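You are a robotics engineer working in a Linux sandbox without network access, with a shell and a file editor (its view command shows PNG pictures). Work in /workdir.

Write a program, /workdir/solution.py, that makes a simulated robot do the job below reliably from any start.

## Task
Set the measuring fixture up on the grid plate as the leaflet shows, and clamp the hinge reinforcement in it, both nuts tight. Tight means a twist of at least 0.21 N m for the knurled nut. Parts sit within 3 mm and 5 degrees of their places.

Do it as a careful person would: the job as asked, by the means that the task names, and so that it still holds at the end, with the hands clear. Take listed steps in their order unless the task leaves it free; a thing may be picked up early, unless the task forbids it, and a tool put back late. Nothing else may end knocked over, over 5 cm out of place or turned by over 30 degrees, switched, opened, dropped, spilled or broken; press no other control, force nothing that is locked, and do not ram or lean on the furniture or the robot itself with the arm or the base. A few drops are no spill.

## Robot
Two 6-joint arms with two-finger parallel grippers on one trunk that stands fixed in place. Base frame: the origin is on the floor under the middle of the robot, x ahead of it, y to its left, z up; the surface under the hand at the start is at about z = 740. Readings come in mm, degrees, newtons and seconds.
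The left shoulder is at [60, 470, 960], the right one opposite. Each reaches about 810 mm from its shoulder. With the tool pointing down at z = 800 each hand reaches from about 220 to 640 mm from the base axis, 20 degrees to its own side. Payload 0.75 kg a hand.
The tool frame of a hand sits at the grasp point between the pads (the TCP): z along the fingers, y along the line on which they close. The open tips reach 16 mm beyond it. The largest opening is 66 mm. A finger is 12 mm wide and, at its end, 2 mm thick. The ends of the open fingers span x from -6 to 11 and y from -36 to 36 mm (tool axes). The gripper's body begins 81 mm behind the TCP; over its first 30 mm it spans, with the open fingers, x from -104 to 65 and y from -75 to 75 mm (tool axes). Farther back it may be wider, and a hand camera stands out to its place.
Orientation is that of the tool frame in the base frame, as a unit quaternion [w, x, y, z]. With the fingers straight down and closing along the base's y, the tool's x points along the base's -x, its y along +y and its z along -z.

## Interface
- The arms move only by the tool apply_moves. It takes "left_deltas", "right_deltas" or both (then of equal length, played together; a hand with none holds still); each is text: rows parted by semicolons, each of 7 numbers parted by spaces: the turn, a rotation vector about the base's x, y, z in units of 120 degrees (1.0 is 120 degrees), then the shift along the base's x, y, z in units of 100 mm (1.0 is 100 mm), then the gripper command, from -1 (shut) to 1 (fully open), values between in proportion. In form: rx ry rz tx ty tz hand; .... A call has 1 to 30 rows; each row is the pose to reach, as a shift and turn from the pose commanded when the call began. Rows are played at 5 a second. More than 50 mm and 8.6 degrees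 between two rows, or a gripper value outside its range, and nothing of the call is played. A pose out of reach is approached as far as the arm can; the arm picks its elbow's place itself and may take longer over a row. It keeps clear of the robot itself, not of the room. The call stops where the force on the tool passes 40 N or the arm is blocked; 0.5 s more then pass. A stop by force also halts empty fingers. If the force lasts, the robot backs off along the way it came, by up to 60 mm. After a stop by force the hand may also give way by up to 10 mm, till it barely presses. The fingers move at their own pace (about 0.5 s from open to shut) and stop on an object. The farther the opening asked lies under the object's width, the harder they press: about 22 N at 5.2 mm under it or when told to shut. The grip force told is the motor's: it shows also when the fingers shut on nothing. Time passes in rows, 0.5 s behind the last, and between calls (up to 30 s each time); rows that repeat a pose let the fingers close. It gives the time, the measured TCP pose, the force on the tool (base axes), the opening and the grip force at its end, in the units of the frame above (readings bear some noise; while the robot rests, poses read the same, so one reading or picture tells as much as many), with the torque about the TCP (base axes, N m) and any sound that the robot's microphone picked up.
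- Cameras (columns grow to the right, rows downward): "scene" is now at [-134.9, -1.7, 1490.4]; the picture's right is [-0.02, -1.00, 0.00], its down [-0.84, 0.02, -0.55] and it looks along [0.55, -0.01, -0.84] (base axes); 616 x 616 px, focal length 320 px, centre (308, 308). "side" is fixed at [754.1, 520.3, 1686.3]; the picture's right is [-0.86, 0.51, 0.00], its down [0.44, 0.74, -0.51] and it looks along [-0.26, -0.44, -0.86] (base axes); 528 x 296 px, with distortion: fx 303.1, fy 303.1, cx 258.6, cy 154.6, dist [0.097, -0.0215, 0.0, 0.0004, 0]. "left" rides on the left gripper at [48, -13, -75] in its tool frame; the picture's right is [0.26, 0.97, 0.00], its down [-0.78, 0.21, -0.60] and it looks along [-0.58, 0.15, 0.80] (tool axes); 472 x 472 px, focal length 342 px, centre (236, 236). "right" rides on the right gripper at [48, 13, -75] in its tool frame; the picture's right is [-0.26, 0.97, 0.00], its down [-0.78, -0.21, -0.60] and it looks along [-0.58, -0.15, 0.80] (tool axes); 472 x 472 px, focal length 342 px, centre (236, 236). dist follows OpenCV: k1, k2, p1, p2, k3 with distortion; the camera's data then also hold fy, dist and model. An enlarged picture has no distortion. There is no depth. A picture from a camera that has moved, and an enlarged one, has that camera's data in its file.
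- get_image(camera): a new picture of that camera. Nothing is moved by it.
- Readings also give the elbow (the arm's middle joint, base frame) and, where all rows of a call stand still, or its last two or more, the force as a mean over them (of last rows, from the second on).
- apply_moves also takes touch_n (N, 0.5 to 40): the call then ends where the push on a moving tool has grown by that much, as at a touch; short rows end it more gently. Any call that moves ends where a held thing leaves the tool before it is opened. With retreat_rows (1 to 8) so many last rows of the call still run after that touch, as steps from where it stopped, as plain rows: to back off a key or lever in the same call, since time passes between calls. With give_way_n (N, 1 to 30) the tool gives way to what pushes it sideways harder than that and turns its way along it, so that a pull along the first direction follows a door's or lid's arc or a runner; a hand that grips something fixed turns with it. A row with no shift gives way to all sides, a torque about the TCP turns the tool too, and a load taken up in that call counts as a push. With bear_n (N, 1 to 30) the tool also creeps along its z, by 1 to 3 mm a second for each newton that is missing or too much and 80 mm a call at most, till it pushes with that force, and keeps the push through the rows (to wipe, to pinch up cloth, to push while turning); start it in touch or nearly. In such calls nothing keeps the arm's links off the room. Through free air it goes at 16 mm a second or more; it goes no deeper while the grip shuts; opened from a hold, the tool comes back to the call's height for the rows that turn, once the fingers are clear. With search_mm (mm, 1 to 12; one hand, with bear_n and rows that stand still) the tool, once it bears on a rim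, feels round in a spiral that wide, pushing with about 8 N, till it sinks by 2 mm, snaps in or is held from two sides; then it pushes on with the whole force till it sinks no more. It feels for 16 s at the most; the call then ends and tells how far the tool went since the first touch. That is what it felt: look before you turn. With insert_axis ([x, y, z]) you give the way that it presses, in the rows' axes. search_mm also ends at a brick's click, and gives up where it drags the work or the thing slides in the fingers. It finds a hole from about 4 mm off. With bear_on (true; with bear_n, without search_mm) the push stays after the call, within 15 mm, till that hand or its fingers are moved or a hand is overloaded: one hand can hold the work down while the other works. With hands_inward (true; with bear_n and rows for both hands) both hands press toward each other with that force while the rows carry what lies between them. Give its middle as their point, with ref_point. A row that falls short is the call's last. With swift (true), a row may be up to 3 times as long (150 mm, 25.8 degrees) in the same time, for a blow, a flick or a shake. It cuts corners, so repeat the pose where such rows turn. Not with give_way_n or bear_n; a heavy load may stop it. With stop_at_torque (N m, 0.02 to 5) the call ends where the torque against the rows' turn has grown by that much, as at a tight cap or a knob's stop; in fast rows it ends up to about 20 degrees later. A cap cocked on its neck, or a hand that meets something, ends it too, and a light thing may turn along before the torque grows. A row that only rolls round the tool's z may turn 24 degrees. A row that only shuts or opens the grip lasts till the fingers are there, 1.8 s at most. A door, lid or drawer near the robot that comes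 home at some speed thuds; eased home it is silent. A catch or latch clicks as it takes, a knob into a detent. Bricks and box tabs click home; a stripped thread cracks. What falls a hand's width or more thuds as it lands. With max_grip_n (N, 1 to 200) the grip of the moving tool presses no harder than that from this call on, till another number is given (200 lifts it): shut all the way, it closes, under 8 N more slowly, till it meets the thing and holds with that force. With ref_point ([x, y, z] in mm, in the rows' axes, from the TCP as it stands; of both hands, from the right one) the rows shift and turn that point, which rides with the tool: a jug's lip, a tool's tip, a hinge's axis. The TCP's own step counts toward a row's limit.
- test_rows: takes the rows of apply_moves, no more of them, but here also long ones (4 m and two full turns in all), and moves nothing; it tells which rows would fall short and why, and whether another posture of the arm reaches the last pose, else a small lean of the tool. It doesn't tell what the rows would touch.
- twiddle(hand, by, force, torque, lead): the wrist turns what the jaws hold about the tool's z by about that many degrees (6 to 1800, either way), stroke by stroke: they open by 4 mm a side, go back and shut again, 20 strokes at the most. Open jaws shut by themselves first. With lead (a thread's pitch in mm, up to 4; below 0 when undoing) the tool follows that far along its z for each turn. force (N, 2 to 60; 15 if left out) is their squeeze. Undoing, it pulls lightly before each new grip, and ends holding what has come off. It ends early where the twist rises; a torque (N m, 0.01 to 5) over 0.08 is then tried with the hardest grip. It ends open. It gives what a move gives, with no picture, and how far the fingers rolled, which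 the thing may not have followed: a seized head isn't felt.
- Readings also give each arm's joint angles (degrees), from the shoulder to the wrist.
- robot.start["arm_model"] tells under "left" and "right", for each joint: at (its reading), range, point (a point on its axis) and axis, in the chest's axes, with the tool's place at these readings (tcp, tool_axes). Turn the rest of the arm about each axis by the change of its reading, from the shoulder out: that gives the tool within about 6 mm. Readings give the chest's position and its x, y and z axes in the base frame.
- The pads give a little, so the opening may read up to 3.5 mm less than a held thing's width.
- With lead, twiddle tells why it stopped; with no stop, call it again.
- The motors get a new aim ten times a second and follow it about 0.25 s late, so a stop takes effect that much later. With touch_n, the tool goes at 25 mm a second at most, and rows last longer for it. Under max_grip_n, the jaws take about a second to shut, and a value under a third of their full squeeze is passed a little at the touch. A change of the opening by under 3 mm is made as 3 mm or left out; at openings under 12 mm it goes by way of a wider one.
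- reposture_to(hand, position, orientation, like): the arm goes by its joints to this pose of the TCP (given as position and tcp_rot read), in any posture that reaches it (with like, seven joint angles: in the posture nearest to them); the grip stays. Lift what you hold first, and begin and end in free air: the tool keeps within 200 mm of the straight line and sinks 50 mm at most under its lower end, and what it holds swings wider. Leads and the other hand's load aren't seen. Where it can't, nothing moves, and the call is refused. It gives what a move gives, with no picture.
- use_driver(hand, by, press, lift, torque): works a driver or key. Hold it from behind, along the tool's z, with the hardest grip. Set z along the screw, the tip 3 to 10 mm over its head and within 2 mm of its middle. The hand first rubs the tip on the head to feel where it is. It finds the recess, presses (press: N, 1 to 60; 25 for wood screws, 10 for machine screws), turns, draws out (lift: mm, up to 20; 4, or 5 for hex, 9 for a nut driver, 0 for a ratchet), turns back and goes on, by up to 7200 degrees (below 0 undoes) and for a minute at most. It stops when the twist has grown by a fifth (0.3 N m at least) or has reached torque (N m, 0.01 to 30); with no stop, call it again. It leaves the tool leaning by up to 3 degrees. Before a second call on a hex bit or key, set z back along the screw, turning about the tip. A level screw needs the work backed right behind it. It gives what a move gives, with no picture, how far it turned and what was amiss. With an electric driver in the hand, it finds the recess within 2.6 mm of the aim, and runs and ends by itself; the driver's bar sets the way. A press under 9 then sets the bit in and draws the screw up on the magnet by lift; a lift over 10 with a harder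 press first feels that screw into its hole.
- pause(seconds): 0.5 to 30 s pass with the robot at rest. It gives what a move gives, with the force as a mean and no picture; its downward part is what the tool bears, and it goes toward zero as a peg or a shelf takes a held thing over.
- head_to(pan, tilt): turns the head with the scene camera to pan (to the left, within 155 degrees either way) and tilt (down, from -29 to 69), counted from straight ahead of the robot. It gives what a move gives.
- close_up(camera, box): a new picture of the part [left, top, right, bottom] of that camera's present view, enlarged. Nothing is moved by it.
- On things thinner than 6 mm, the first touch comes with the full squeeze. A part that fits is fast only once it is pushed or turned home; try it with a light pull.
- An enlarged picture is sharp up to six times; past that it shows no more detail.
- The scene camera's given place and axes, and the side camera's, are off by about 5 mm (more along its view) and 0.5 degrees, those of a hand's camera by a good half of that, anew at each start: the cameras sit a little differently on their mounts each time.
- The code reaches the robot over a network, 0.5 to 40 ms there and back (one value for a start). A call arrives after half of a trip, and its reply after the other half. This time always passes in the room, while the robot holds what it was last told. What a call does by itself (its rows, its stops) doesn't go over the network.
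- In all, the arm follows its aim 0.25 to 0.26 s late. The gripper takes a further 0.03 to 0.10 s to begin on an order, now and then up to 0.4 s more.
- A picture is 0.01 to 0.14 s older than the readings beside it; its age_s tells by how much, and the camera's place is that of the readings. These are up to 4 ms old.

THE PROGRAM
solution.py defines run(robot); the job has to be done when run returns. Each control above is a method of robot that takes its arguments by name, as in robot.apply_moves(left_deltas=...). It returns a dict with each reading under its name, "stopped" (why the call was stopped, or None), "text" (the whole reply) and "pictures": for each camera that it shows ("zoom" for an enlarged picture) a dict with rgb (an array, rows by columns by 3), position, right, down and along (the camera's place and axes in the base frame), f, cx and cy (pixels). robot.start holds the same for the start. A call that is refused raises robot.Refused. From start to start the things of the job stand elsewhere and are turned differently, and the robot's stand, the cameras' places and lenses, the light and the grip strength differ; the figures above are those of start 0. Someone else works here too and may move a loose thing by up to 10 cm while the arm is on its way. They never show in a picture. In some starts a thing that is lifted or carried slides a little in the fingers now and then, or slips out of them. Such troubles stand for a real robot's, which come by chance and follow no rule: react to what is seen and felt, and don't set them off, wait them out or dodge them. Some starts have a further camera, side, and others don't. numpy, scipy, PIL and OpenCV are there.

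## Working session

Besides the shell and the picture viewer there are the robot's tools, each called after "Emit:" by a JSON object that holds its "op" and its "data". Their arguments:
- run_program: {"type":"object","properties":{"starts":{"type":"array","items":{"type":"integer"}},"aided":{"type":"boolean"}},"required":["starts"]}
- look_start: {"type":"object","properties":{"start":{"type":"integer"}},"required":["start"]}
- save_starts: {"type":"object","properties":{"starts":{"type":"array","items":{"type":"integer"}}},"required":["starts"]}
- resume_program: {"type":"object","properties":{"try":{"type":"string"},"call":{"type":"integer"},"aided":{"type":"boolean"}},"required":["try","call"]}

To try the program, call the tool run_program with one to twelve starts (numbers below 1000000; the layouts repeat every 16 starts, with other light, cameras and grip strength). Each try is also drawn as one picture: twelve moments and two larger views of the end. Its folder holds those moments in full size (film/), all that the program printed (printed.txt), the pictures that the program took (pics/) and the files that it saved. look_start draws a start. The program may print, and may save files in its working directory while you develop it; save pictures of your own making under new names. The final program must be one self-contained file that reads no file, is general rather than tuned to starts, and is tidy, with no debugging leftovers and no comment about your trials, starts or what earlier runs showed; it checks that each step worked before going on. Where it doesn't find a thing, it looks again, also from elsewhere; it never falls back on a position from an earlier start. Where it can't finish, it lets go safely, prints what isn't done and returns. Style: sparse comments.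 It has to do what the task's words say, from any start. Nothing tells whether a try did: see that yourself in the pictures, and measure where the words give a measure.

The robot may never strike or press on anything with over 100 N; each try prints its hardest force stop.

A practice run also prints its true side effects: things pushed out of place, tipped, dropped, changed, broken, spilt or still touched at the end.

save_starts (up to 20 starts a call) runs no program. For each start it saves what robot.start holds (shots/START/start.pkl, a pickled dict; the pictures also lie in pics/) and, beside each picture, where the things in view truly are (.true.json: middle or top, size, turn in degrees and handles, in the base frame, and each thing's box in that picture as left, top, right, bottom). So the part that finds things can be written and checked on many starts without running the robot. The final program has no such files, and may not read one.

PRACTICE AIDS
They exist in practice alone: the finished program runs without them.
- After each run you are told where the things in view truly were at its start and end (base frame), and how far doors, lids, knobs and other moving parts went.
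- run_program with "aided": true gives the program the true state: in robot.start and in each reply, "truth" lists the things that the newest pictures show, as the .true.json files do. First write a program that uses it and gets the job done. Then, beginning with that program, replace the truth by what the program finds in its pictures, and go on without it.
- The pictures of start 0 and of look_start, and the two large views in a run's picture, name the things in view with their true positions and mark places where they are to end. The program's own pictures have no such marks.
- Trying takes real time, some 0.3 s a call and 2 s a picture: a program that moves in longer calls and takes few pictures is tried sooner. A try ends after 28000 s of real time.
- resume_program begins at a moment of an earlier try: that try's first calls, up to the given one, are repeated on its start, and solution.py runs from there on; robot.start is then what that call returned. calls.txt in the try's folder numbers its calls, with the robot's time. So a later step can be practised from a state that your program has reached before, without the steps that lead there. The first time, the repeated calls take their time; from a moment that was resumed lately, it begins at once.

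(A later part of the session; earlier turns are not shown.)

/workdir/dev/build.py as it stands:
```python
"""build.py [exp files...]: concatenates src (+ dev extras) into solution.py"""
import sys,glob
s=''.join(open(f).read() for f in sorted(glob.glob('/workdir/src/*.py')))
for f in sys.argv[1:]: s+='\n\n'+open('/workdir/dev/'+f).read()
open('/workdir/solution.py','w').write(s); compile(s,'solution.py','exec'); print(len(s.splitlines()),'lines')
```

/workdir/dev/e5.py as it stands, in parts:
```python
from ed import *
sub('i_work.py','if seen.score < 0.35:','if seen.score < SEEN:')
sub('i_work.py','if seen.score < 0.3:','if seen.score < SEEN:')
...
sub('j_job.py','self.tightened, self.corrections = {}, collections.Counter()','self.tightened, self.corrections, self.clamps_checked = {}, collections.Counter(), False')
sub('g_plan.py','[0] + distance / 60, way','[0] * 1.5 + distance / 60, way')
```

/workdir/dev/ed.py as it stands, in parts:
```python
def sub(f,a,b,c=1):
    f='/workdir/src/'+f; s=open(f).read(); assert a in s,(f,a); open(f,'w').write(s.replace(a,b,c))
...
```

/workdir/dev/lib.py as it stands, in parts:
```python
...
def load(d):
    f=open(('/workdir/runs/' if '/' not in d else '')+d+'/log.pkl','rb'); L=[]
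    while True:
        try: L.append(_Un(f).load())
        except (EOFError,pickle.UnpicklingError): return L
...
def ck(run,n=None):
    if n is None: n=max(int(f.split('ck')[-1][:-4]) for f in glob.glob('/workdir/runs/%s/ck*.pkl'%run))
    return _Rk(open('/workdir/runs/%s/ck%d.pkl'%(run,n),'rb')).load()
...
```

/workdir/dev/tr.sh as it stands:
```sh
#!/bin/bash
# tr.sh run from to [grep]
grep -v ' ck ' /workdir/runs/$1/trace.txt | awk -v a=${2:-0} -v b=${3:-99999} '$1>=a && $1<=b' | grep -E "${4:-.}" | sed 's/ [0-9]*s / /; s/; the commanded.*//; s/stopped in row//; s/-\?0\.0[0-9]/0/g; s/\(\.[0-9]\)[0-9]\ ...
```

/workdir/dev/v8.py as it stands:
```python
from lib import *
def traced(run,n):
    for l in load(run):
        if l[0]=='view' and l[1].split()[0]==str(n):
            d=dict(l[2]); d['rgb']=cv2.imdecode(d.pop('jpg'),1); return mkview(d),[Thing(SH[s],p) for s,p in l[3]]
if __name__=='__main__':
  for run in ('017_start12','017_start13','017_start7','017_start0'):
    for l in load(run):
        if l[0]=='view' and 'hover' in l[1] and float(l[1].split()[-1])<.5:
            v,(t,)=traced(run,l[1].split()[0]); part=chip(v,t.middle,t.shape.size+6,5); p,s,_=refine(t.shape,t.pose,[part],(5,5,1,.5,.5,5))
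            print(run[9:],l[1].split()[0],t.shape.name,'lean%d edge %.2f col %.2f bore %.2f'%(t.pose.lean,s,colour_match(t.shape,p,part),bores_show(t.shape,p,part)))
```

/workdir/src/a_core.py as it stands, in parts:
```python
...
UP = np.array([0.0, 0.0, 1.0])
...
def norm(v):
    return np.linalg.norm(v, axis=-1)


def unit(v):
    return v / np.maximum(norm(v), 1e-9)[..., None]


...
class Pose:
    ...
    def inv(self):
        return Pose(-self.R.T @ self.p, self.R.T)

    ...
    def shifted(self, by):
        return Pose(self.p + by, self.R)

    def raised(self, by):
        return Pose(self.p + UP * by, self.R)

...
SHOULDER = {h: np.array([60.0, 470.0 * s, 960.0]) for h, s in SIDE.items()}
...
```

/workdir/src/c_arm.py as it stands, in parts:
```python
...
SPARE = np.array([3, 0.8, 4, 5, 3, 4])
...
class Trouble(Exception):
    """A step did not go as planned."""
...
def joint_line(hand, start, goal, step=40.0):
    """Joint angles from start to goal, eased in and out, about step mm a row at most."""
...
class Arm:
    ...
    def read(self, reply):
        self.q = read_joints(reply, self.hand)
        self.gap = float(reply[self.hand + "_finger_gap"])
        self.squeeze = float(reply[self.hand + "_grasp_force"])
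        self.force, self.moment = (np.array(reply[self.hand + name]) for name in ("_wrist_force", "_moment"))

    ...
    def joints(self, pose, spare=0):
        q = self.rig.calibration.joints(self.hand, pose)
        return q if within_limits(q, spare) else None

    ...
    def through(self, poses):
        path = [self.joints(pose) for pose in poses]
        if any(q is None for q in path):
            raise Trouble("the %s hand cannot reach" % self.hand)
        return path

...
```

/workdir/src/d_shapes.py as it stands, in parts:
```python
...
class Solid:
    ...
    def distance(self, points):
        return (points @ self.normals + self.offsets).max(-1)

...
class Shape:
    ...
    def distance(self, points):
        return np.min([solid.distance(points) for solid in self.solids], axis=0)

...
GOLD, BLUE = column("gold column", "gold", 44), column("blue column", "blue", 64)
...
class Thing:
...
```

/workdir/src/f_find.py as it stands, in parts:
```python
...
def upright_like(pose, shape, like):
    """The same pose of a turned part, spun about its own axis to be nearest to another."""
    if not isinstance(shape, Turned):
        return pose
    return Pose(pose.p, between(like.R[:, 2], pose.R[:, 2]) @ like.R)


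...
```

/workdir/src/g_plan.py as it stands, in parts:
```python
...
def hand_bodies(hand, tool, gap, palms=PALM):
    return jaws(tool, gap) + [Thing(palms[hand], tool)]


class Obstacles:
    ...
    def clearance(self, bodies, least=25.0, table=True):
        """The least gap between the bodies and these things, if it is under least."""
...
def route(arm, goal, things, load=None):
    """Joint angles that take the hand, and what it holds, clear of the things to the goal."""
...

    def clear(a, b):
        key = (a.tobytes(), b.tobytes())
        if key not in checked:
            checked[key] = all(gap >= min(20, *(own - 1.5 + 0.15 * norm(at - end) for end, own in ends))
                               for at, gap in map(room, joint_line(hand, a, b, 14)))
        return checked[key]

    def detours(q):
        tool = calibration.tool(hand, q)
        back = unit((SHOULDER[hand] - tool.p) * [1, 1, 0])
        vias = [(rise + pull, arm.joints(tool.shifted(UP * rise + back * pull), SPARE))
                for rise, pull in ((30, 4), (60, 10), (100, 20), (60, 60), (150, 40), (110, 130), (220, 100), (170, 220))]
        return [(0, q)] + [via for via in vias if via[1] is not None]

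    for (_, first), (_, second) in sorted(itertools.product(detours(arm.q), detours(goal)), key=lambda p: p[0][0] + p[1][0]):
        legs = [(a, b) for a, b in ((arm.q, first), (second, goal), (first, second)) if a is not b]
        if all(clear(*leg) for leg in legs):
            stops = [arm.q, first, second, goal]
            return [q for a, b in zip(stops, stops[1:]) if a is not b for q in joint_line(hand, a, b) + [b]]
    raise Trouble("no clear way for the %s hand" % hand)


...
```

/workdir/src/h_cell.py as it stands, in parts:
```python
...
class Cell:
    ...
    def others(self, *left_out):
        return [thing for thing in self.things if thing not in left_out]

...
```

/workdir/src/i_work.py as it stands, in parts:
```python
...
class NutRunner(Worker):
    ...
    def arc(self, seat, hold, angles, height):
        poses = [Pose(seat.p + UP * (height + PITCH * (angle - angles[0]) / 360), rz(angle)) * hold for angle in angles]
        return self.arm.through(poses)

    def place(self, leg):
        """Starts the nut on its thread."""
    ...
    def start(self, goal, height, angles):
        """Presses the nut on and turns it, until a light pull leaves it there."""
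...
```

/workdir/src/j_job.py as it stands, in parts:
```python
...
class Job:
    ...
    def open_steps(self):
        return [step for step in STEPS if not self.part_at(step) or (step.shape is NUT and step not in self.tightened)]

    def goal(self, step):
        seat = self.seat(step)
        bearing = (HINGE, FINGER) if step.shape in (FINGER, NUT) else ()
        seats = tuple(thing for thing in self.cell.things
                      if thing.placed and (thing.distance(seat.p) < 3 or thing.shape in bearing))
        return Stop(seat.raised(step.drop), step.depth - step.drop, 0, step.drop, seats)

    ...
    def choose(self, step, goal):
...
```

```bash
cd /workdir && cat src/h_cell.py src/j_job.py
```

```text
# ---------------------------------------------------------------- what stands where

PARK = {hand: ik(hand, np.array([250, 520 * side, 1020]), tool_axes(15 * side, 0)) for hand, side in SIDE.items()}


def looking(hand, target, distance, azimuth, elevation, roll=0):
    """The tool's pose at which the hand's camera looks at a target."""
    axes = rz(azimuth) @ ry(elevation) @ np.array([[0.0, 0, 1], [1, 0, 0], [0, 1, 0]]) @ rz(roll)
    return Pose(target - distance * axes[:, 2], axes) * CAMERA[hand].inv()


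def calibration_postures(hand, plate, count=9):
    """Postures as unlike as can be, all with a good view of the plate; the safest comes first."""
    options = []
    for distance, swing, elevation, roll in itertools.product((200, 260, 330), (-45, 0, 45), (35, 55, 75), (-70, 0, 70)):
        pose = looking(hand, plate([-15, 30 * SIDE[hand], 0]), distance, azimuth_from(hand, plate.p) + swing, elevation, roll)
        q = ik(hand, pose.p, pose.R)
        if within_limits(q, 4 * SPARE) and q[4] > 18 and pose(EXTREMES)[:, 2].min() > 875 and pose.p[0] < plate.p[0] + 60:
            options.append((elevation - 0.2 * (abs(roll) + abs(swing)) + 0.01 * distance, q))
    Q = np.array([q for _, q in sorted(options, key=lambda option: -option[0])])
    chosen = [0]
    while len(chosen) < min(count, len(Q)):
        chosen.append(int(np.argmax(norm((Q[:, None] - Q[chosen]) * [3, 2, 2, 1, 1.5, 1]).min(1))))
    order = [chosen.pop(0)]
    while chosen:
        order.append(chosen.pop(int(np.argmin(norm(Q[chosen] - Q[order[-1]])))))
    return Q[order]


def best_view(views, point):
    return max(views, key=lambda view: min(*view.project(point), *(view.size - view.project(point))) / view.f)


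class Cell:
    """The things on the table, kept up to date by looking."""

    def __init__(self, robot):
        self.rig, self.things, self.ghosts, self.colours = Rig(robot), [], [], {}
        self.arms = self.rig.arms

    @property
    def plate(self):
        return self.rig.calibration.plate

    def others(self, *left_out):
        return [thing for thing in self.things if thing not in left_out]

    def go(self, arm, q, load=None, without=()):
        if arm.follow(route(arm, q, self.others(*without), load)):
            raise Trouble("the %s arm was stopped on its way" % arm.hand)

    def park(self, but=None):
        for hand, arm in self.arms.items():
            if hand != but and abs(arm.q - PARK[hand]).max() > 4:
                try:
                    self.go(arm, PARK[hand])
                except Trouble:
                    arm.glide(arm.tool.shifted(UP * 40 + 15 * unit((SHOULDER[hand] - arm.tool.p) * [1, 1, 0])))
                    self.go(arm, PARK[hand])

    def close_up(self, camera, points, margin):
        view = self.rig.close_up(camera, points, margin)
        view.grey, view.table = self.colours[camera]
        view.shade, view.glare = (0.45, 0.85) if camera in SIDE else (0.0, 0.0)
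        return view

    def find_plate(self):
        for pan, tilt in ((0, 50), (0, 44), (12, 50), (-12, 50)):
            self.rig.call("head_to", pan=pan, tilt=tilt)
            self.rig.lenses["scene"] = self.rig.picture("scene")
            view = self.rig.close_up("scene", box((390, 670), (-330, 330), (PLATE_TOP,)), 0)
            plate = match_grid(view, np.array([530, 0, PLATE_TOP]), np.arange(-10, 11, 2), 220, 21)[0]
            if plate is not None and self.aim_scene(plate):
                return plate
        raise Trouble("the plate was not found")

    def aim_scene(self, plate):
        """Takes the scene camera's true place and colours from the plate."""
        view = self.rig.close_up("scene", plate(HOLES), 40)
        if sight_plate(view, plate, 40) is None:
            return False
        self.rig.lenses["scene"].pose = view.pose
        self.colours["scene"] = plate_tone(view, plate), table_tone(view, plate)
        return True

    def set_fixtures(self):
        plate = self.plate
        view = self.close_up("scene", plate(box((100, 480), (-330, 330), (-20, 200))), 0)
        self.things = [Thing(PLATE, plate, placed=True), *(Thing(STUD, plate * Pose(top), placed=True) for top in STUDS.values()),
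                       locate(LEAFLET, plate * Pose([200, 0, -20]), view, 160, np.arange(-14, 15))]

    def calibrate(self, arm):
        calibration, colours = self.rig.calibration, []
        for q in calibration_postures(arm.hand, self.plate):
            self.go(arm, q)
            view = self.rig.picture(arm.hand)
            holes = sight_plate(view, self.plate, 70 if len(colours) < 3 else 15)
            if holes is not None and holes.sum() >= 8:
                calibration.add(arm.hand, arm.q, view, holes)
                calibration.solve()
                colours.append((plate_tone(view, self.plate), table_tone(view, self.plate)))
        if len(colours) < 4:
            raise Trouble("the %s camera does not see the plate" % arm.hand)
        self.colours[arm.hand] = np.median(colours, axis=0)
        self.park()

    def prepare(self):
        for hand, arm in self.arms.items():
            arm.anchor(PARK[hand])
        self.rig.calibration.plate = self.find_plate()
        self.set_fixtures()
        for arm in self.arms.values():
            self.calibrate(arm)
        self.aim_scene(self.plate)
        self.set_fixtures()
        for shape, xy in RACKS.items():
            self.things.append(Thing(shape, self.plate * Pose([*xy, -20])))
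            self.find_rack(self.things[-1], 30)
        self.survey()

    def find_rack(self, rack, swing):
        view = self.close_up("scene", rack.pose(rack.shape.corners), 130)
        rough = locate(rack.shape, rack.pose, view, 120, np.arange(-swing, swing + 1, 3))
        rack.pose = locate(rack.shape, rough.pose, view, 6, np.arange(-3, 4)).pose

    def missing(self):
        return [shape for shape, count in PARTS.items() for _ in range(count - sum(t.shape is shape for t in self.things))]

    def tiles(self):
        return [self.close_up("scene", box((x - 155, x + 155), (y - 160, y + 160), (750,)), 25)
                for x in (330, 640) for y in (-480, -160, 160, 480)]

    def gone(self, thing, views):
        """Whether the views show that a thing is no longer in its place."""
        known, view = self.others(thing), best_view(views, thing.middle)
        if thing.vouched or share_shown(thing, view, [other for other in known if other.distance(thing.middle) < 400]) < 0.5:
            return False
        seen = judge(thing.shape, thing.pose, view, known)
        return seen.score < 0.22 or norm(seen.middle - thing.middle) > 9

    def forget(self, thing):
        self.things = self.others(thing)

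    def survey(self):
        """Looks over the whole table from the head, and finds what is missing or has moved."""
        views = self.tiles()
        for thing in [thing for thing in self.things if thing.shape in (*PARTS, *RACKS) and self.gone(thing, views)]:
            trace("gone", thing.shape.name, thing.middle)  # dev
            if thing.shape in RACKS:
                self.find_rack(thing, 45)
            elif thing.placed:
                self.verify(thing)
            else:
                self.forget(thing)
        found = discover(views, self.missing(), self.things)
        ghosts = [thing for thing in found if any(norm(thing.middle - ghost) < 4 for ghost in self.ghosts)]
        if ghosts:
            found = discover(views, self.missing(), self.things + ghosts)
        trace("found", len(found), len(ghosts), [(t.shape.name, t.middle, round(t.pose.lean)) for t in found if len(found) < 5])  # dev
        self.things += found
        for thing in found:
            if thing.score < 0.5:
                self.verify(thing)

    def refresh(self):
        """Parks the arms and makes sure that all is where it is believed to be."""
        self.park()
        views = [self.close_up("scene", box((260, 800), (y - 230, y + 230), (750,)), 0) for y in (-400, 0, 400)]
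        if self.missing() or any(self.gone(thing, views) for thing in self.things if thing.shape in (*PARTS, *RACKS)):
            self.survey()

    def face(self, thing, distances=(170, 230, 300)):
        """Takes a hand's camera to where it sees a thing best; returns the hand, and what else it sees."""
        obstacles, options = Obstacles(self.things), []
        near = [other for other in self.others(thing) if other.distance(thing.middle) < 300]
        for hand, distance, swing, elevation in itertools.product(SIDE, distances, (-50, -25, 0, 25, 50), (30, 45, 60, 75, 90)):
            tool = looking(hand, thing.middle, distance, azimuth_from(hand, thing.middle) + swing, elevation)
            q, lens = self.arms[hand].joints(tool, SPARE), copy.copy(self.rig.lenses[hand])
            if q is not None and obstacles.clearance(hand_bodies(hand, tool, OPEN), 30) > 25:
                lens.pose = tool * CAMERA[hand]
                shown = share_shown(thing, lens, near + jaws(tool, OPEN) + [Thing(BODY, Pose())])
                options.append((shown - 0.02 * strain(q) - distance / 1500 - abs(elevation - 55) / 300, hand, q))
        if not options:
            raise Trouble("no hand gets a view of the %s" % thing.shape.name)
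        _, hand, q = max(options, key=lambda option: option[0])
        arm = self.arms[hand]
        self.park(but=hand)
        arm.opening = OPEN
        self.go(arm, q)
        return hand, self.others(thing) + jaws(arm.tool, arm.gap)

    def inspect(self, thing, guesses=()):
        """The thing as a hand's camera sees it, near its pose or near one of the guesses; None if it is not there."""
        hand, known = self.face(thing)
        view = self.close_up(hand, np.vstack([pose(thing.shape.corners) for pose in (thing.pose, *guesses)]), 8)
        seen = max((find_near(Thing(thing.shape, pose), view, known, 3) for pose in (thing.pose, *guesses)),
                   key=lambda guess: guess.score)
        trace("inspect", thing.shape.name, seen.middle - thing.middle, wrap(seen.pose.yaw - thing.pose.yaw), seen.score, view=view, things=[seen])  # dev
        return seen if seen.score > SEEN else None

    def disown(self, thing):
        """Forgets a part that is not there, whatever the head's camera makes of that place."""
        self.forget(thing)
        self.ghosts.append(thing.middle)

    def verify(self, thing):
        """Keeps a doubtful part only if a close look shows it."""
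        guesses = [thing.pose.raised(rise) for rise in (-6, -3, 3) if thing.placed]
        guesses += [thing.pose * Pose(R=rz(yaw)) for yaw in range(-40, 41, 10) if thing.shape is FINGER]
        thing.vouched = self.inspect(thing, guesses) is not None
        if not thing.vouched:
            self.disown(thing)

    def search(self):
        """Looks for the missing parts all over the table with the hands' cameras."""
        spots = box((260, 480, 720), (-520, -260, 0, 260, 520), (TABLE,))
        for spot in sorted(spots, key=lambda spot: norm(spot - (self.ghosts or [self.plate.p])[-1])):
            if not self.missing():
                break
            with contextlib.suppress(Trouble):
                hand, known = self.face(Thing(NUT, Pose([*spot[:2], level_under(spot, self.things)])), (300, 360))
                view = self.close_up(hand, spot, 1000)
                for rough in discover([view], self.missing(), known, 0.25):
                    seen = find_near(rough, self.close_up(hand, rough.pose(rough.shape.corners), 10), known, 5)
                    trace("searched", seen.shape.name, seen.middle, rough.score, seen.score, view=view, things=[seen])  # dev
                    if seen.score > 0.45:
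                        self.things.append(Thing(seen.shape, rough.pose, depth=seen.depth, vouched=True))


# ---------------------------------------------------------------- the job

@dataclass(eq=False)
class Step:
    """A part's place in the plate's frame, how deep it is set in, and from how high it is let go."""
    shape: Shape
    place: tuple
    depth: float
    drop: float


STEPS = [Step(GOLD, (25, 75, -14), 14, 3), Step(GOLD, (-25, 75, -14), 14, 3),
         Step(BLUE, (25, -75, -14), 14, 3), Step(BLUE, (-25, -75, -14), 14, 3),
         Step(PAD, (25, 75, 20), 10, 3), Step(PAD, (25, -75, 40), 10, 3),
         Step(PIN, (-25, 75, 20), 10, 3), Step(PIN, (-25, -75, 40), 10, 3),
         Step(BLACK_SPACER, (75, 75, 0), 62, 2.5), Step(WHITE_SPACER, (75, -75, 0), 82, 2.5),
         Step(HINGE, (0, 0, 40), 13, 1.5),
         Step(FINGER, (75, 75, 42), 20, 1.5), Step(FINGER, (75, -75, 62), 20, 1.5),
         Step(NUT, (75, 75, 52), 10, 0), Step(NUT, (75, -75, 72), 10, 0),
         Step(SPHERE, (-75, 125, -14), 14, 3), Step(SPHERE, (-75, -125, -14), 14, 3)]
PATIENCE = 20


class Job:
    def __init__(self, robot):
        self.cell = Cell(robot)
        self.rig, self.worker, self.trouble, self.lost = self.cell.rig, None, None, []
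        self.tightened, self.corrections, self.clamps_checked = {}, collections.Counter(), False
        self.reachable, self.strandings = set(), dict.fromkeys(PARTS, 0)

    def seat(self, step):
        return self.cell.plate * Pose(step.place)

    def part_at(self, step):
        """The part that has been set in a step's place, if any."""
        return next((thing for thing in self.cell.things if thing.placed and thing.shape is step.shape
                     and norm((thing.pose.p - self.seat(step).p)[:2]) < 5), None)

    def open_steps(self):
        return [step for step in STEPS if not self.part_at(step) or (step.shape is NUT and step not in self.tightened)]

    def goal(self, step):
        seat = self.seat(step)
        bearing = (HINGE, FINGER) if step.shape in (FINGER, NUT) else ()
        seats = tuple(thing for thing in self.cell.things
                      if thing.placed and (thing.distance(seat.p) < 3 or thing.shape in bearing))
        return Stop(seat.raised(step.drop), step.depth - step.drop, 0, step.drop, seats)

    def to_come(self, before=None):
        """The parts of the fixture that are yet to be set, up to a step."""
        return [Thing(step.shape, self.seat(step), placed=True)
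                for step in itertools.takewhile(lambda step: step is not before, self.open_steps())
                if not self.part_at(step)]

    def stranded(self):
        """A loose part that would be hard to take once the fixture has grown."""
        fixed, loose = split_loose(self.cell.things)
        for part in (part for part in loose if part not in self.reachable):
            self.reachable.add(part)
            last = [step for step in STEPS if step.shape is part.shape][-1]
            now, later = (Planner(self.rig, part, things).best_at(starts_of(part, things), 14)[0]
                          for things in (fixed, fixed + self.to_come(last)))
            if later > min(now + 3, 14) and last is not self.open_steps()[0]:
                self.reachable.remove(part)
                return part
        return None

    def aside(self, part, room=()):
        """The way to a free place on the table, out of the room that another part needs."""
        others = self.cell.others(part) + self.to_come() + list(room)
        return plan(self.rig, part, self.cell.things, table_stops(part.shape, others, 8))

    def first_move(self, ways):
        """What to do first on the best of these ways: a part and its leg."""
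        way, room = min(ways, key=lambda way: way.cost), []
        for _ in range(3):
            if not way.legs:
                break
            if not way.blockers:
                trace("=====", way.part.shape.name, way.cost, [(leg.hand, round(180 - leg.place.lean)) for leg in way.legs], way.legs[0].start.skew)  # dev
                return way.part, way.legs[0]
            room += way.room
            ways = [self.aside(blocker, room) for blocker in way.blockers]
            way = min(ways, key=lambda way: way.cost)
        for stuck in ways:
            way = plan_shove(self.rig, stuck.part, self.cell.things)
            if way.legs:
                trace("===== shove", stuck.part.shape.name, way.cost, way.part.shape.name, way.legs[0].stop.shove)  # dev
                return way.part, way.legs[0]
        for stuck in ways:
            self.cell.verify(stuck.part)
        raise Trouble("no way was found to take the %s" % way.part.shape.name)

    def choose(self, step, goal):
        part = self.stranded()
        if part:
            self.strandings[part.shape] += 1
            try:
                if self.strandings[part.shape] < 10:
                    return self.first_move([self.aside(part)])
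            except Trouble:
                self.reachable.add(part)
        ways, loose = [], [thing for thing in self.cell.things if thing.shape is step.shape and thing.loose]
        for part in sorted(loose, key=lambda thing: -thing.pose.p[1] * np.sign(step.place[1])):
            ways.append(plan(self.rig, part, self.cell.things, [goal]))
            if ways[-1].cost < 7.5:
                break
        if not ways:
            self.lost = []
            raise Trouble("no %s was found" % step.shape.name)
        return self.first_move(ways)

    def accept(self, step, part):
        part.placed = True
        if step.shape is not NUT:
            part.pose, part.depth = self.seat(step), step.depth

    def set_part(self, step):
        """Does the next move toward having the step's part in its place."""
        for part in self.cell.things:
            if part.loose and part.shape is step.shape and agree(step.shape, part.pose, self.seat(step)):
                return self.accept(step, part)
        goal = self.goal(step)
        part, leg = self.choose(step, goal)
        self.reachable.discard(part)
        self.worker = (NutRunner if leg.stop is goal and step.shape is NUT else Worker)(self.cell, leg.hand, part)
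        if self.worker.move(leg) and leg.stop is goal:
            self.accept(step, part)

    def finger_is_true(self, step):
        """Looks at the finger under a step's nut; one that has turned is to be set anew, and its nut tightened again."""
        finger = self.part_at(STEPS[STEPS.index(step) - 2])
        seen = self.cell.inspect(finger, [finger.pose * Pose(R=rz(yaw)) for yaw in range(-40, 41, 10) if yaw])
        if seen is None or apart(FINGER, seen.pose, finger.pose)[1] < 3.3 + 0.5 * self.corrections[step]:
            return True
        self.corrections[step] += 1
        finger.pose, finger.placed = Pose(finger.pose.p, rz(seen.pose.yaw)), False
        self.tightened.pop(step, None)
        return False

    def clamp(self, step):
        if self.finger_is_true(step):
            self.worker = NutRunner(self.cell, "left", self.part_at(step))
            self.tightened[step] = self.worker.run_down(self.seat(step))

    def look_at_seat(self, step):
        """A part that has left the hand may have come down in its place."""
        seat = self.seat(step)
        guesses = [seat.raised(rise) * Pose(R=rz(yaw)) for rise in np.arange(0, min(step.depth, 20) + 1, 5)
                   for yaw in (range(-180, 180, 15) if step.shape is FINGER and not rise else (0,))]
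        seen = self.cell.inspect(Thing(step.shape, seat), guesses)
        if seen and seen.score > 0.45 and norm((seen.pose.p - seat.p)[:2]) < 3:
            seen.pose, seen.depth = upright_like(seen.pose, step.shape, seat), step.depth
            seen.placed, seen.vouched = step.shape is NUT, True
            self.cell.things.append(seen)

    def take_stock(self):
        """Backs out of the last trouble, and brings the picture of the table up to date."""
        cell, worker, trouble, steps = self.cell, self.worker, self.trouble, self.open_steps()
        self.worker = self.trouble = None
        if isinstance(trouble, Surprise):
            return
        if worker and trouble:
            worker.arm.setbacks.append(worker.arm.tool)
            worker.back_out()
            if isinstance(trouble, Absent):
                (cell.verify if worker.part.placed else cell.disown)(worker.part)
            if worker.shape in cell.missing() and worker.shape is steps[0].shape and not self.part_at(steps[0]):
                self.look_at_seat(steps[0])
        cell.refresh()
        if cell.missing() and cell.missing() != self.lost:
            cell.search()
        self.lost = cell.missing()

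    def work(self):
        tries = collections.Counter()
        while tries[len(self.open_steps())] < PATIENCE:
            tries[len(self.open_steps())] += 1
            try:
                self.take_stock()
                checkpoint(self)  # dev
                steps = self.open_steps()
                if steps and steps[0].shape is SPHERE and not self.clamps_checked:
                    self.clamps_checked = all([self.finger_is_true(step) for step in STEPS if step.shape is NUT])
                elif steps:
                    (self.clamp if self.part_at(steps[0]) else self.set_part)(steps[0])
                else:
                    return
            except Trouble as trouble:
                trace("TROUBLE", str(trouble))  # dev
                self.trouble = trouble

    def leave(self):
        """Lets go of everything, and takes the hands clear."""
        with contextlib.suppress(Trouble):
            if self.worker:
                self.worker.back_out()
            self.cell.park()

    def report(self):
        steps = self.open_steps()
        for step in steps:
            side = "left " if step.place[1] > 0 else "right " if step.place[1] < 0 else ""
            print("Not done: the %s%s is not %s." % (side, step.shape.name, "tight" if self.part_at(step) else "in its place"))
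        if steps and self.trouble:
            print("The last trouble: %s." % self.trouble)
        if not all(self.tightened.values()):
            print("A nut is down and was turned with the whole grip, but its twist was not felt.")
        if not steps:
            print("The fixture is set up and the hinge reinforcement is clamped.")


def run(robot):
    robot = Recorder(robot)  # dev
    job = Job(robot)
    try:
        job.cell.prepare()
        job.work()
    except Trouble as trouble:
        job.trouble = trouble
    job.leave()
    job.report()
```

```bash
cd /workdir && dev/tr.sh 027_start5 195 260 | head -70; ls runs/027_start5/ck*.pkl | head -30
```

```text
195 settle [0.7 0 0.3]
197 grasp [3.1 -0.4 6.4] 20.6 28.2
200 in hand 0.8 [2.8 0 -0.5] [0.1 0.2 0]
202 in hand 0.8 [0 0 0] [0 0 0]
204 settle [0.2 0.2 0]
206 enter [0 0 0] [0.2 0.1 -4.6] 0.1 1.5
208 home [0.3 0.3 0.5] 0.1 0.5 [-12.0 -9.4 4.8]
211 look [0.7 0.2 -0.3] 1.2 0.8
215 ===== blue column 4.4 ((left 50)) 0
217 look [-0.2 0.1 0.4] 0.6 0.8
220 look [0 -0.4 0.5] 0 0.7
222 settle [0.5 -0.6 -0.8]
224 settle [0 0.2 0.3]
226 grasp [-11.7 -0.2 20.1] 20.6 28.3
229 in hand 0.8 [-0.5 0 0] [0.6 0.3 0.8]
229 TROUBLE no clear way for the left hand
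230 in hand 0.8 [0 0 0] [0 0 0]
231 in hand 0.8 [0 0 0] [0 0 0]
232 in hand 0.8 [0 0 0] [0 0 0]
233 in hand 0.8 [0 0 0] [0 0 0]
238 inspect blue column [-4.4 -3.9 10.2] 0 0
250 found 1 0 ((blue column [391 253 772] 0))
250 ===== blue column 4.5 ((left 50)) 0
252 look [-0.5 0 0.5] 0.1 0.8
255 look [0 0.1 0.7] 0.6 0.6
257 settle [0.2 1.0 -0.6]
259 settle [0.6 -0.7 -0.4]
runs/027_start5/ck1009.pkl
runs/027_start5/ck101.pkl
runs/027_start5/ck1059.pkl
runs/027_start5/ck1071.pkl
runs/027_start5/ck1135.pkl
runs/027_start5/ck1193.pkl
runs/027_start5/ck129.pkl
runs/027_start5/ck1300.pkl
runs/027_start5/ck1362.pkl
runs/027_start5/ck1374.pkl
runs/027_start5/ck1386.pkl
runs/027_start5/ck1440.pkl
runs/027_start5/ck1518.pkl
runs/027_start5/ck1530.pkl
runs/027_start5/ck158.pkl
runs/027_start5/ck188.pkl
runs/027_start5/ck215.pkl
runs/027_start5/ck250.pkl
runs/027_start5/ck289.pkl
runs/027_start5/ck322.pkl
runs/027_start5/ck344.pkl
runs/027_start5/ck377.pkl
runs/027_start5/ck406.pkl
runs/027_start5/ck435.pkl
runs/027_start5/ck476.pkl
runs/027_start5/ck501.pkl
runs/027_start5/ck537.pkl
runs/027_start5/ck569.pkl
runs/027_start5/ck598.pkl
runs/027_start5/ck61.pkl
```

```bash
cd /workdir && sed -n 1,75p dev/lib.py | cut -c1-200; cat dev/h1.py | cut -c1-200
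```

```text
import glob,os,pickle,sys
_here=os.path.dirname(os.path.abspath(__file__))
exec(compile(''.join(open(f).read() for f in sorted(glob.glob(_here+'/../src/*.py'))),'all_src','exec'))
np.set_printoptions(precision=2, suppress=True, linewidth=200)
def save(name,rgb): cv2.imwrite('/workdir/tmp/'+name,np.ascontiguousarray(rgb[...,::-1]))
def grid(ims,cols):
    h=max(i.shape[0] for i in ims);w=max(i.shape[1] for i in ims)
    M=np.zeros((((len(ims)+cols-1)//cols)*h,cols*w,3),np.uint8)
    for k,i in enumerate(ims): M[k//cols*h:k//cols*h+i.shape[0],k%cols*w:k%cols*w+i.shape[1]]=i
    return M
def load(d):
    f=open(('/workdir/runs/' if '/' not in d else '')+d+'/log.pkl','rb'); L=[]
    while True:
        try: L.append(_Un(f).load())
        except (EOFError,pickle.UnpicklingError): return L
def mkview(d):
    v=View.__new__(View); v.__dict__.update(d); return v
class _Un(pickle.Unpickler):
    def persistent_load(s,i): return Pose(i[1],np.array(i[2]))
def rect(v,o,ex,ey,w,h,s=8,step=5,gam=.7):
    xs=np.arange(w[0]*s,w[1]*s)/s; ys=np.arange(h[1]*s,h[0]*s,-1)/s
    P=o+xs[None,:,None]*ex+ys[:,None,None]*ey
    im=sample(v.rgb,v.project(P)); im=(255*(im/255.)**gam).astype(np.uint8).copy()
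    for x in range(int(np.ceil(w[0]/step))*step,int(w[1]),step):
        c=int((x-w[0])*s); im[::4,c]=(255,255,0); cv2.putText(im,str(x),(c+1,im.shape[0]-3),0,.33,(255,0,0),1)
    for y in range(int(np.ceil(h[0]/step))*step,int(h[1]),step):
        r=min(int((h[1]-y)*s),im.shape[0]-1); im[r,::4]=(255,255,0); cv2.putText(im,str(y),(0,r-2),0,.33,(255,0,0),1)
    return im
def side(v,X,w,h,s=8,step=5):
    d=np.r_[X[:2]-v.pose.p[:2],0]; d/=norm(d); return rect(v,np.r_[X[:2],0],np.cross(d,UP),UP,w,h,s,step)
def top(v,X,zz,w,h,s=8,yaw=0,step=5): return rect(v,np.r_[X[:2],zz],rz(yaw)@[0,-1,0],rz(yaw)@[1,0,0],w,h,s,step)
def survey_data(d):
    """calibration, scene views by name, hand views of parts, truth"""
    d=glob.glob('/workdir/runs/00[67]_start%s'%d)[0]
    vals,pp,pR,sp,sR=pickle.load(open('/workdir/tmp/cal9.pkl','rb'))[d]
    cal=Calibration(Pose(pp,pR)); cal.values=vals; S={}; H=[]; T=None
    for l in load(d):
        if l[0]!='view': continue
        v=mkview(l[2])
        if isinstance(l[1],str):
            v.pose=Pose(sp,sR); S.setdefault(l[1],[]).append(v); T=T or l[3]
        else:
            v.pose=cal.tool(l[1][1],l[1][2])*cal.mount(l[1][1]); v.info=l[1]; v.tool=cal.tool(l[1][1],l[1][2]); H.append(v)
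    return cal,S,H,T
LAY=[0,1,2,4,7,9,10,11,12,13,14,15]
KIND={'gold':GOLD,'blue':BLUE,'pad':PAD,'pin':PIN,'sphere':SPHERE,'black':BLACK_SPACER,'white':WHITE_SPACER,'nut':NUT,'finger':FINGER,'hinge':HINGE}
def kind(name): return [v for k,v in KIND.items() if k in name][0]
def overlay(v,things,size=400,hiding=(),flip=True,gam=.75):
    k=size/max(v.size); im=cv2.resize((255*(np.clip(v.rgb,0,255)/255.)**gam).astype(np.uint8),None,fx=k,fy=k,interpolation=cv2.INTER_CUBIC)
    for t in things:
        for u in outline(t.shape,t.pose,v,hiding)[1]: cv2.circle(im,tuple(int(x) for x in np.round(((u+.5)*k-.5)*8)),5,(255,0,255),-1,cv2.LINE_AA,3)
    return np.ascontiguousarray(im[::-1,::-1] if flip else im)
def label(im,s): cv2.putText(im,s,(3,14),0,.45,(0,0,0),3); cv2.putText(im,s,(3,14),0,.45,(255,255,0),1); return im
SH={s.name:s for s in [*PARTS,*RACKS,PLATE,STUD,LEAFLET]}
class FakeArm(Arm):
    def __init__(s,rig,hand): s.rig,s.hand=rig,hand; p=Pose([250,520*SIDE[hand],1020],tool_axes(15*SIDE[hand],0)); s.q=ik(hand,p.p,p.R); s.gap=66; s.setbacks=[]
class FakeRig:
    def __init__(s,plate): s.calibration=Calibration(plate); s.arms={h:FakeArm(s,h) for h in SIDE}
def layout(L):
    things=[Thing(SH[n],Pose(p,R),placed=pl) for n,p,R,pl in pickle.load(open('/workdir/tmp/layouts.pkl','rb'))[L]]
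    return FakeRig(things[0].pose),things
def tilt_of(p): return round(float(np.degrees(np.arccos(-p.R[2,2]))*np.sign(-p.R[2,0])))
def scatter(xs,ys,cols,xr,yr,size=260,title=''):
    im=np.full((size,size,3),255,np.uint8); f=lambda x,y:(int((x-xr[0])/(xr[1]-xr[0])*size),int((yr[1]-y)/(yr[1]-yr[0])*size))
    cv2.line(im,f(xr[0],0),f(xr[1],0),(150,)*3); cv2.line(im,f(0,yr[0]),f(0,yr[1]),(150,)*3); cv2.line(im,f(0,0),f(xr[1],xr[1]),(200,)*3); cv2.rectangle(im,(0,0),(size-1,size-1),(0,0,0))
    for x,y,c in zip(xs,ys,cols): cv2.circle(im,f(x,y),2,c,-1)
    return label(im,title)
class _Rk(pickle.Unpickler):
    def persistent_load(s,i): return {'shape':lambda:SH[i[1]],'robot':lambda:None,'class':lambda:globals()[i[1]],'rgb':lambda:None}[i[0]]()
def ck(run,n=None):
    if n is None: n=max(int(f.split('ck')[-1][:-4]) for f in glob.glob('/workdir/runs/%s/ck*.pkl'%run))
    return _Rk(open('/workdir/runs/%s/ck%d.pkl'%(run,n),'rb')).load()
def trace(*a,**k): pass
def checkpoint(*a): pass
def tool_at(run,n,hand,cell): return cell.rig.calibration.tool(hand,read_joints([l for l in load(run) if l[0]=='apply_moves' and l[3]<=n][-1][2],hand))
from v8 import *
import lib,time,types
rng=np.random.default_rng(1); out=[]; lib.trace=lambda *a,**k:out.append(a)
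W={GOLD:22,BLUE:22,PAD:18,PIN:18,NUT:28,FINGER:22,HINGE:24,BLACK_SPACER:20,WHITE_SPACER:20}
for run in sys.argv[1:]:
  hand=None; k=0
  for l in load(run):
    if l[0] in('close_up','get_image') and l[1]['camera'] in SIDE: hand=l[1]['camera']
    if l[0] in('apply_moves',): rep=l[2]
    if l[0]=='view' and 'in hand' in l[1]:
        k+=1
        if k%3 and float(l[1].split()[4])>.5: continue
        d=dict(l[2]); d['rgb']=cv2.imdecode(d.pop('jpg'),1); v=mkview(d); t=[Thing(SH[s],p) for s,p in l[3]][0]
        tool=v.pose*CAMERA[hand].inv(); w=Worker.__new__(Worker); gap=rep[hand+'_finger_gap']
        w.arm=types.SimpleNamespace(tool=tool,gap=gap); w.shape=t.shape; w.width=W[t.shape]; w.hand=hand; w.part=t
        w.cell=types.SimpleNamespace(close_up=lambda *a:v,others=lambda *a:[])
        res=[]
        for trial in range(3):
            p=t.pose if trial==0 else t.pose.turned(turn(tool.R[:,1]*rng.uniform(-14,14)),tool(PINCH)).shifted(UP*rng.uniform(2,10)+tool.R[:,0]*rng.uniform(-3,3))
            w.load=Thing(t.shape,tool.inv()*p); t0=time.time()
            try: w.look_in_hand(); res.append('%.2f/%.2f d%.1f a%.1f'%(out[-2][1],out[-2][2],*apart(t.shape,tool*w.load.pose,t.pose)))
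            except Trouble: res.append('%.2f/%.2f LOST'%(out[-2][1],out[-2][2]))
        print(run[9:],l[1].split()[0],t.shape.name[:8],' | '.join(res),'%.1fs'%(time.time()-t0),flush=True)
```

```bash
cd /workdir && cat > dev/r1.py <<'E'
from lib import *
job=ck('027_start5',215); cell=job.cell; step=job.open_steps()[0]; goal=job.goal(step)
part,leg=job.choose(step,goal); arm=cell.arms['left']
rep=[l for l in load('027_start5') if l[0]=='apply_moves' and l[3]<=229][-1][2]; arm.read(rep)
ld=Thing(BLUE,leg.pick.inv()*leg.start.pose,0.0)
ob=Obstacles(cell.others(part)); cal=cell.rig.calibration
def room(q):
    tool=cal.tool('left',q); b=hand_bodies('left',tool,arm.gap)+[Thing(ld.shape,tool*ld.pose)]
    return tool.p,[round(ob.clearance([x]),1) for x in b]
print(part.pose.p,part.depth,arm.q,room(arm.q))
g=upright_like(goal.pose,BLUE,leg.place*ld.pose); q=arm.joints(g.raised(goal.depth+16)*ld.pose.inv()); print(q,room(q))
tool=arm.tool; back=unit((SHOULDER['left']-tool.p)*[1,1,0])
for rise,pull in ((30, 4), (60, 10), (100, 20), (60, 60), (150, 40), (110, 130), (220, 100), (170, 220)):
    v=arm.joints(tool.shifted(UP*rise+back*pull),SPARE)
    print(rise,pull,None if v is None else [min(room(x)[1]) for x in joint_line('left',arm.q,v,14)])
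print([(t.shape.name,t.middle) for t in cell.things if t.distance(tool.p)<120])
try: print(len(route(arm,q,cell.others(part),ld)))
except Trouble as t: print(t)
E
cd dev && python3 r1.py
```

```text
[391.59 253.4  740.  ] 0 [ 46.24  48.49  73.09 -24.69  98.51 -31.85] (array([393.31, 245.13, 826.33]), [25.0, 25.0, np.float64(18.3), 25.0])
[  56.26   57.82   53.7   -32.88   20.57 -140.89] (array([491.6 , -96.44, 829.87]), [25.0, 25.0, 25.0, np.float64(16.0)])
30 4 [np.float64(17.9), np.float64(18.0), np.float64(20.5), np.float64(22.3)]
60 10 [np.float64(17.8), np.float64(17.9), np.float64(22.5), 25.0, 25.0, 25.0]
100 20 [np.float64(17.8), np.float64(18.2), np.float64(23.3), 25.0, 25.0, 25.0, 25.0, 25.0, 25.0]
60 60 [np.float64(15.5), np.float64(14.9), np.float64(22.3), 25.0, 25.0, 25.0, 25.0, 25.0]
150 40 [np.float64(17.7), np.float64(18.1), np.float64(23.9), 25.0, 25.0, 25.0, 25.0, 25.0, 25.0, 25.0, 25.0, 25.0, 25.0]
110 130 [np.float64(15.3), np.float64(15.0), np.float64(24.1), 25.0, 25.0, 25.0, 25.0, 25.0, 25.0, 25.0, 25.0, 25.0, 25.0, 25.0]
220 100 [np.float64(17.2), np.float64(18.0), np.float64(23.7), 25.0, 25.0, 25.0, 25.0, 25.0, 25.0, 25.0, 25.0, 25.0, 25.0, 25.0, 25.0, 25.0, 25.0, 25.0, 25.0, 25.0]
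170 220 [np.float64(15.3), np.float64(15.1), np.float64(23.7), 25.0, 25.0, 25.0, 25.0, 25.0, 25.0, 25.0, 25.0, 25.0, 25.0, 25.0, 25.0, 25.0, 25.0, 25.0, 25.0, 25.0, 25.0, 25.0, 25.0]
[('plate', array([522.79, -26.75, 750.  ])), ('narrow rack', array([451.45, 272.91, 750.86])), ('rest pad', array([495.67, 185.04, 749.98])), ('blue column', array([391.59, 253.44, 772.  ]))]
no clear way for the left hand
```

```bash
cd /workdir && cat >> dev/r1.py <<'E'
def vias(q0):
    tool=cal.tool('left',q0); back=unit((SHOULDER['left']-tool.p)*[1,1,0])
    return [(r,p,arm.joints(tool.shifted(UP*r+back*p),SPARE)) for r,p in ((30, 4), (60, 10), (100, 20), (60, 60), (150, 40), (110, 130), (220, 100), (170, 220))]
for r,p,v in vias(q): print('goal',r,p,None if v is None else [float(min(room(x)[1])) for x in joint_line('left',v,q,14)][-6:])
for r,p,v in vias(arm.q):
  for r2,p2,w in vias(q):
    if v is not None and w is not None and r>100 and r2>100:
        L=[(float(min(room(x)[1])),room(x)[0],np.argmin(room(x)[1])) for x in joint_line('left',v,w,14)]; print(r,p,r2,p2,min(L,key=lambda a:a[0]))
E
cd dev && python3 r1.py | tail -22
```

```text
goal 100 20 [25.0, 25.0, 25.0, 25.0, 22.5, 16.0]
goal 60 60 [25.0, 25.0, 25.0, 25.0, 20.8, 16.0]
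goal 150 40 [25.0, 25.0, 25.0, 25.0, 22.6, 16.0]
goal 110 130 [25.0, 25.0, 25.0, 25.0, 21.0, 16.0]
goal 220 100 [25.0, 25.0, 25.0, 25.0, 22.7, 16.0]
goal 170 220 [25.0, 25.0, 25.0, 25.0, 21.8, 16.0]
150 40 150 40 (25.0, array([361.78, 265.57, 974.68]), np.int64(0))
150 40 110 130 (25.0, array([361.78, 266.49, 974.67]), np.int64(0))
150 40 220 100 (25.0, array([361.36, 265.92, 975.27]), np.int64(0))
150 40 170 220 (25.0, array([361.16, 266.85, 975.33]), np.int64(0))
110 130 150 40 (25.0, array([287.62, 315.25, 934.96]), np.int64(0))
110 130 110 130 (25.0, array([287.53, 316.33, 934.86]), np.int64(0))
110 130 220 100 (25.0, array([287.22, 315.63, 935.39]), np.int64(0))
110 130 170 220 (25.0, array([286.91, 316.77, 935.35]), np.int64(0))
220 100 150 40 (25.0, array([ 312.59,  298.85, 1044.27]), np.int64(0))
220 100 110 130 (25.0, array([ 312.58,  299.8 , 1044.09]), np.int64(0))
220 100 220 100 (25.0, array([ 312.1 ,  299.3 , 1044.72]), np.int64(0))
220 100 170 220 (25.0, array([ 311.9 ,  300.29, 1044.56]), np.int64(0))
170 220 150 40 (25.0, array([213.51, 365.03, 994.93]), np.int64(0))
170 220 110 130 (25.0, array([213.46, 366.2 , 994.59]), np.int64(0))
170 220 220 100 (25.0, array([213.1 , 365.51, 995.13]), np.int64(0))
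170 220 170 220 (25.0, array([212.87, 366.74, 994.77]), np.int64(0))
```

```bash
cd /workdir && dev/tr.sh 027_start5 655 760 | head -60; for r in runs/027_*; do echo $r $(grep -E "swing|strokes" $r/trace.txt | cut -d' ' -f3- | tr '\n' ';'); done
```

```text
655 look [-0.3 -1.3 0.3] 1.3 0.9
659 ===== knurled nut 7.2 ((right 55)) 0
661 look [-2.3 1.6 -0.6] -0.4 0.6
664 look [0 0 -0.3] 0.4 0.6
666 settle [0.3 0.4 0.1]
669 grasp [4.2 -1.1 10.8] 25.9 28.4
672 in hand 0.5 [0.2 -1.1 -1.5] [0 -1.1 0]
672 swing 6
675 in hand 0.5 [0.2 0.1 -0.1] [0.5 1.4 -0.7]
677 settle [0.2 -0.1 0]
679 TROUBLE the right hand cannot reach
681 wide 0.4 0.6 (0.9 2.18)
681 in hand 0.6 [0.7 -1.4 -0.2] [-0.7 2.7 1.2]
684 in hand 0.5 [0.2 1.1 -0.4] [-0.4 0 0.6]
687 down [-0.3 1.1 -0.3] 0.3 2.3
691 look [1.3 0.9 0.2] 0.3 0.6
696 ===== knurled nut 7.0 ((right 0) (left 40)) 0
698 look [1.2 0.3 0.4] 2.0 0.5
701 look [-0.3 0 0.2] 0.9 0.5
703 settle [1.1 -0.2 0]
705 settle [-1.5 -0.5 0]
707 settle [-0.2 0.7 0]
709 grasp [2.5 1.0 11.7] 26.9 28.1
712 wide 0.5 0.6 (1.0 0.89)
712 in hand 0.6 [-1.0 -0.2 1.9] [0 -0.7 0]
714 in hand 0.6 [0.1 0 -0.2] [0 0 0]
718 down [-0.6 -0.8 -1.5] 0.4 2.3
722 look [0.1 0.8 0.9] -0.6 0.6
726 ===== knurled nut 2.4 ((left 40)) 0
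728 look [0.2 -0.9 -0.3] 0.1 0.6
731 look [-0.1 0.5 0.6] -0.4 0.6
733 settle [0 -0.7 0.6]
735 grasp [3.8 -0.4 12.8] 26.9 28.1
738 in hand 0.6 [0 0 -1.0] [-0.8 0.3 0.7]
738 swing 15
740 in hand 0.6 [0.2 0 0] [0 0 0]
742 settle [0.7 -0.4 0]
744 settle [0.2 1.2 0]
746 settle [0.5 -2.2 0]
748 settle [-1.3 0.7 0]
750 settle [-0.8 -1.0 0]
752 settle [0.9 -0.6 0]
757 in hand 0.7 [-0.6 0 0.7] [0 0.3 0]
757 pulled [0.4 0.4 -1.4] [23.7 -13.7 -8.4]
runs/027_start16 swing 9;strokes left 48.00 17;strokes left 48.00 17;strokes left 48.00 17;strokes left 48.00 17;strokes left 48.00 17;strokes left 48.00 17;strokes left 48.00 17;strokes left 48.00 17;strokes left 48.00 17;strokes left 48.00 17;strokes left 48.00 17;strokes left 48.00 17;strokes left 48.00 17;strokes left 48.00 17;strokes left 48.00 17;strokes left 48.00 17;strokes left 48.00 17;strokes left 48.00 17;strokes left 48.00 17;
runs/027_start28
runs/027_start3
runs/027_start30 swing 11;strokes right 52.00 11;strokes right 52.00 11;strokes right 52.00 11;
runs/027_start31 swing 17;strokes right 44.00 19;swing 31;strokes right 25.00 31;
runs/027_start5 swing 6;swing 15;strokes left 46.00 19;strokes left 46.00 19;strokes left 46.00 19;strokes left 46.00 19;strokes left 46.00 19;strokes left 46.00 19;strokes left 46.00 19;strokes left 46.00 19;strokes left 46.00 19;strokes left 46.00 19;strokes left 46.00 19;strokes left 46.00 19;strokes left 46.00 19;strokes left 46.00 19;strokes left 46.00 19;strokes left 46.00 19;strokes left 46.00 19;
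runs/027_start6
runs/027_start8 swing 25;strokes left 30.00 25;swing 9;strokes right 50.00 11;strokes left 52.00 11;strokes right 50.00 11;strokes left 52.00 11;strokes right 50.00 11;strokes left 52.00 11;strokes right 50.00 11;strokes left 52.00 11;strokes right 50.00 11;strokes left 52.00 11;strokes right 50.00 11;strokes left 52.00 11;strokes right 52.00 11;strokes left 52.00 11;strokes right 52.00 11;strokes left 52.00 11;strokes right 52.00 11;strokes left 52.00 11;strokes right 50.00 11;
```

```bash
cd /workdir && cat > dev/e6.py <<'E'
from ed import *
sub('g_plan.py','''    def clear(a, b):
        key = (a.tobytes(), b.tobytes())
        if key not in checked:
            checked[key] = all(gap >= min(20, *(own - 1.5 + 0.15 * norm(at - end) for end, own in ends))
''','''    def clear(a, b, wanted):
        key = (a.tobytes(), b.tobytes(), wanted)
        if key not in checked:
            checked[key] = all(gap >= min(wanted, *(own - 1.5 + wanted / 130 * norm(at - end) for end, own in ends))
''')
sub('g_plan.py','''    for (_, first), (_, second) in sorted(itertools.product(detours(arm.q), detours(goal)), key=lambda p: p[0][0] + p[1][0]):
        legs = [(a, b) for a, b in ((arm.q, first), (second, goal), (first, second)) if a is not b]
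        if all(clear(*leg) for leg in legs):
''','''    pairs = sorted(itertools.product(detours(arm.q), detours(goal)), key=lambda pair: pair[0][0] + pair[1][0])
    for wanted, ((_, first), (_, second)) in itertools.product((20, 12, 6), pairs):
        legs = [(a, b) for a, b in ((arm.q, first), (second, goal), (first, second)) if a is not b]
        if all(clear(a, b, wanted) for a, b in legs):
''')
sub('i_work.py','''        return self.arm.through(poses)

''','''        path = [q for q in map(self.arm.joints, poses) if q is not None]
        if len(path) < 3:
            raise Trouble("the %s hand cannot turn the nut" % self.hand)
        return path

''')
E
cat dev/ed.py; cd dev && python3 e6.py && python3 r1.py | sed -n 12,13p | cut -c1-100; cd .. && python3 dev/build.py rec.py && python3 dev/lint.py
```

```text
def sub(f,a,b,c=1):
    f='/workdir/src/'+f; s=open(f).read(); assert a in s,(f,a); open(f,'w').write(s.replace(a,b,c))
def cut(f,a,b,new):
    f='/workdir/src/'+f; s=open(f).read(); i=s.index(a); j=s.index(b,i) if b else len(s); open(f,'w').write(s[:i]+new+s[j:])
30
goal 30 4 [25.0, 25.0, 21.0, 16.0]
2576 lines
unused local at in pose_information
unused local pair in hinge_reinforcement
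unused local top in hinge_reinforcement
unused local smooth in chip
unused local shows in colour_match
unused local tone in colour_match
unused local back in detours
unused local skin in holds_of
unused local palms in approach
unused local barred in best_at
unused local tools in search
unused local pivot in starts_of
unused local ways in table_stops
unused local needed in hole_stops
unused local room in first_move
unused restore
unused reducer_override
unused persistent_load
unused _tb
unused restore
unknown attrs {'PRIOR'}
```

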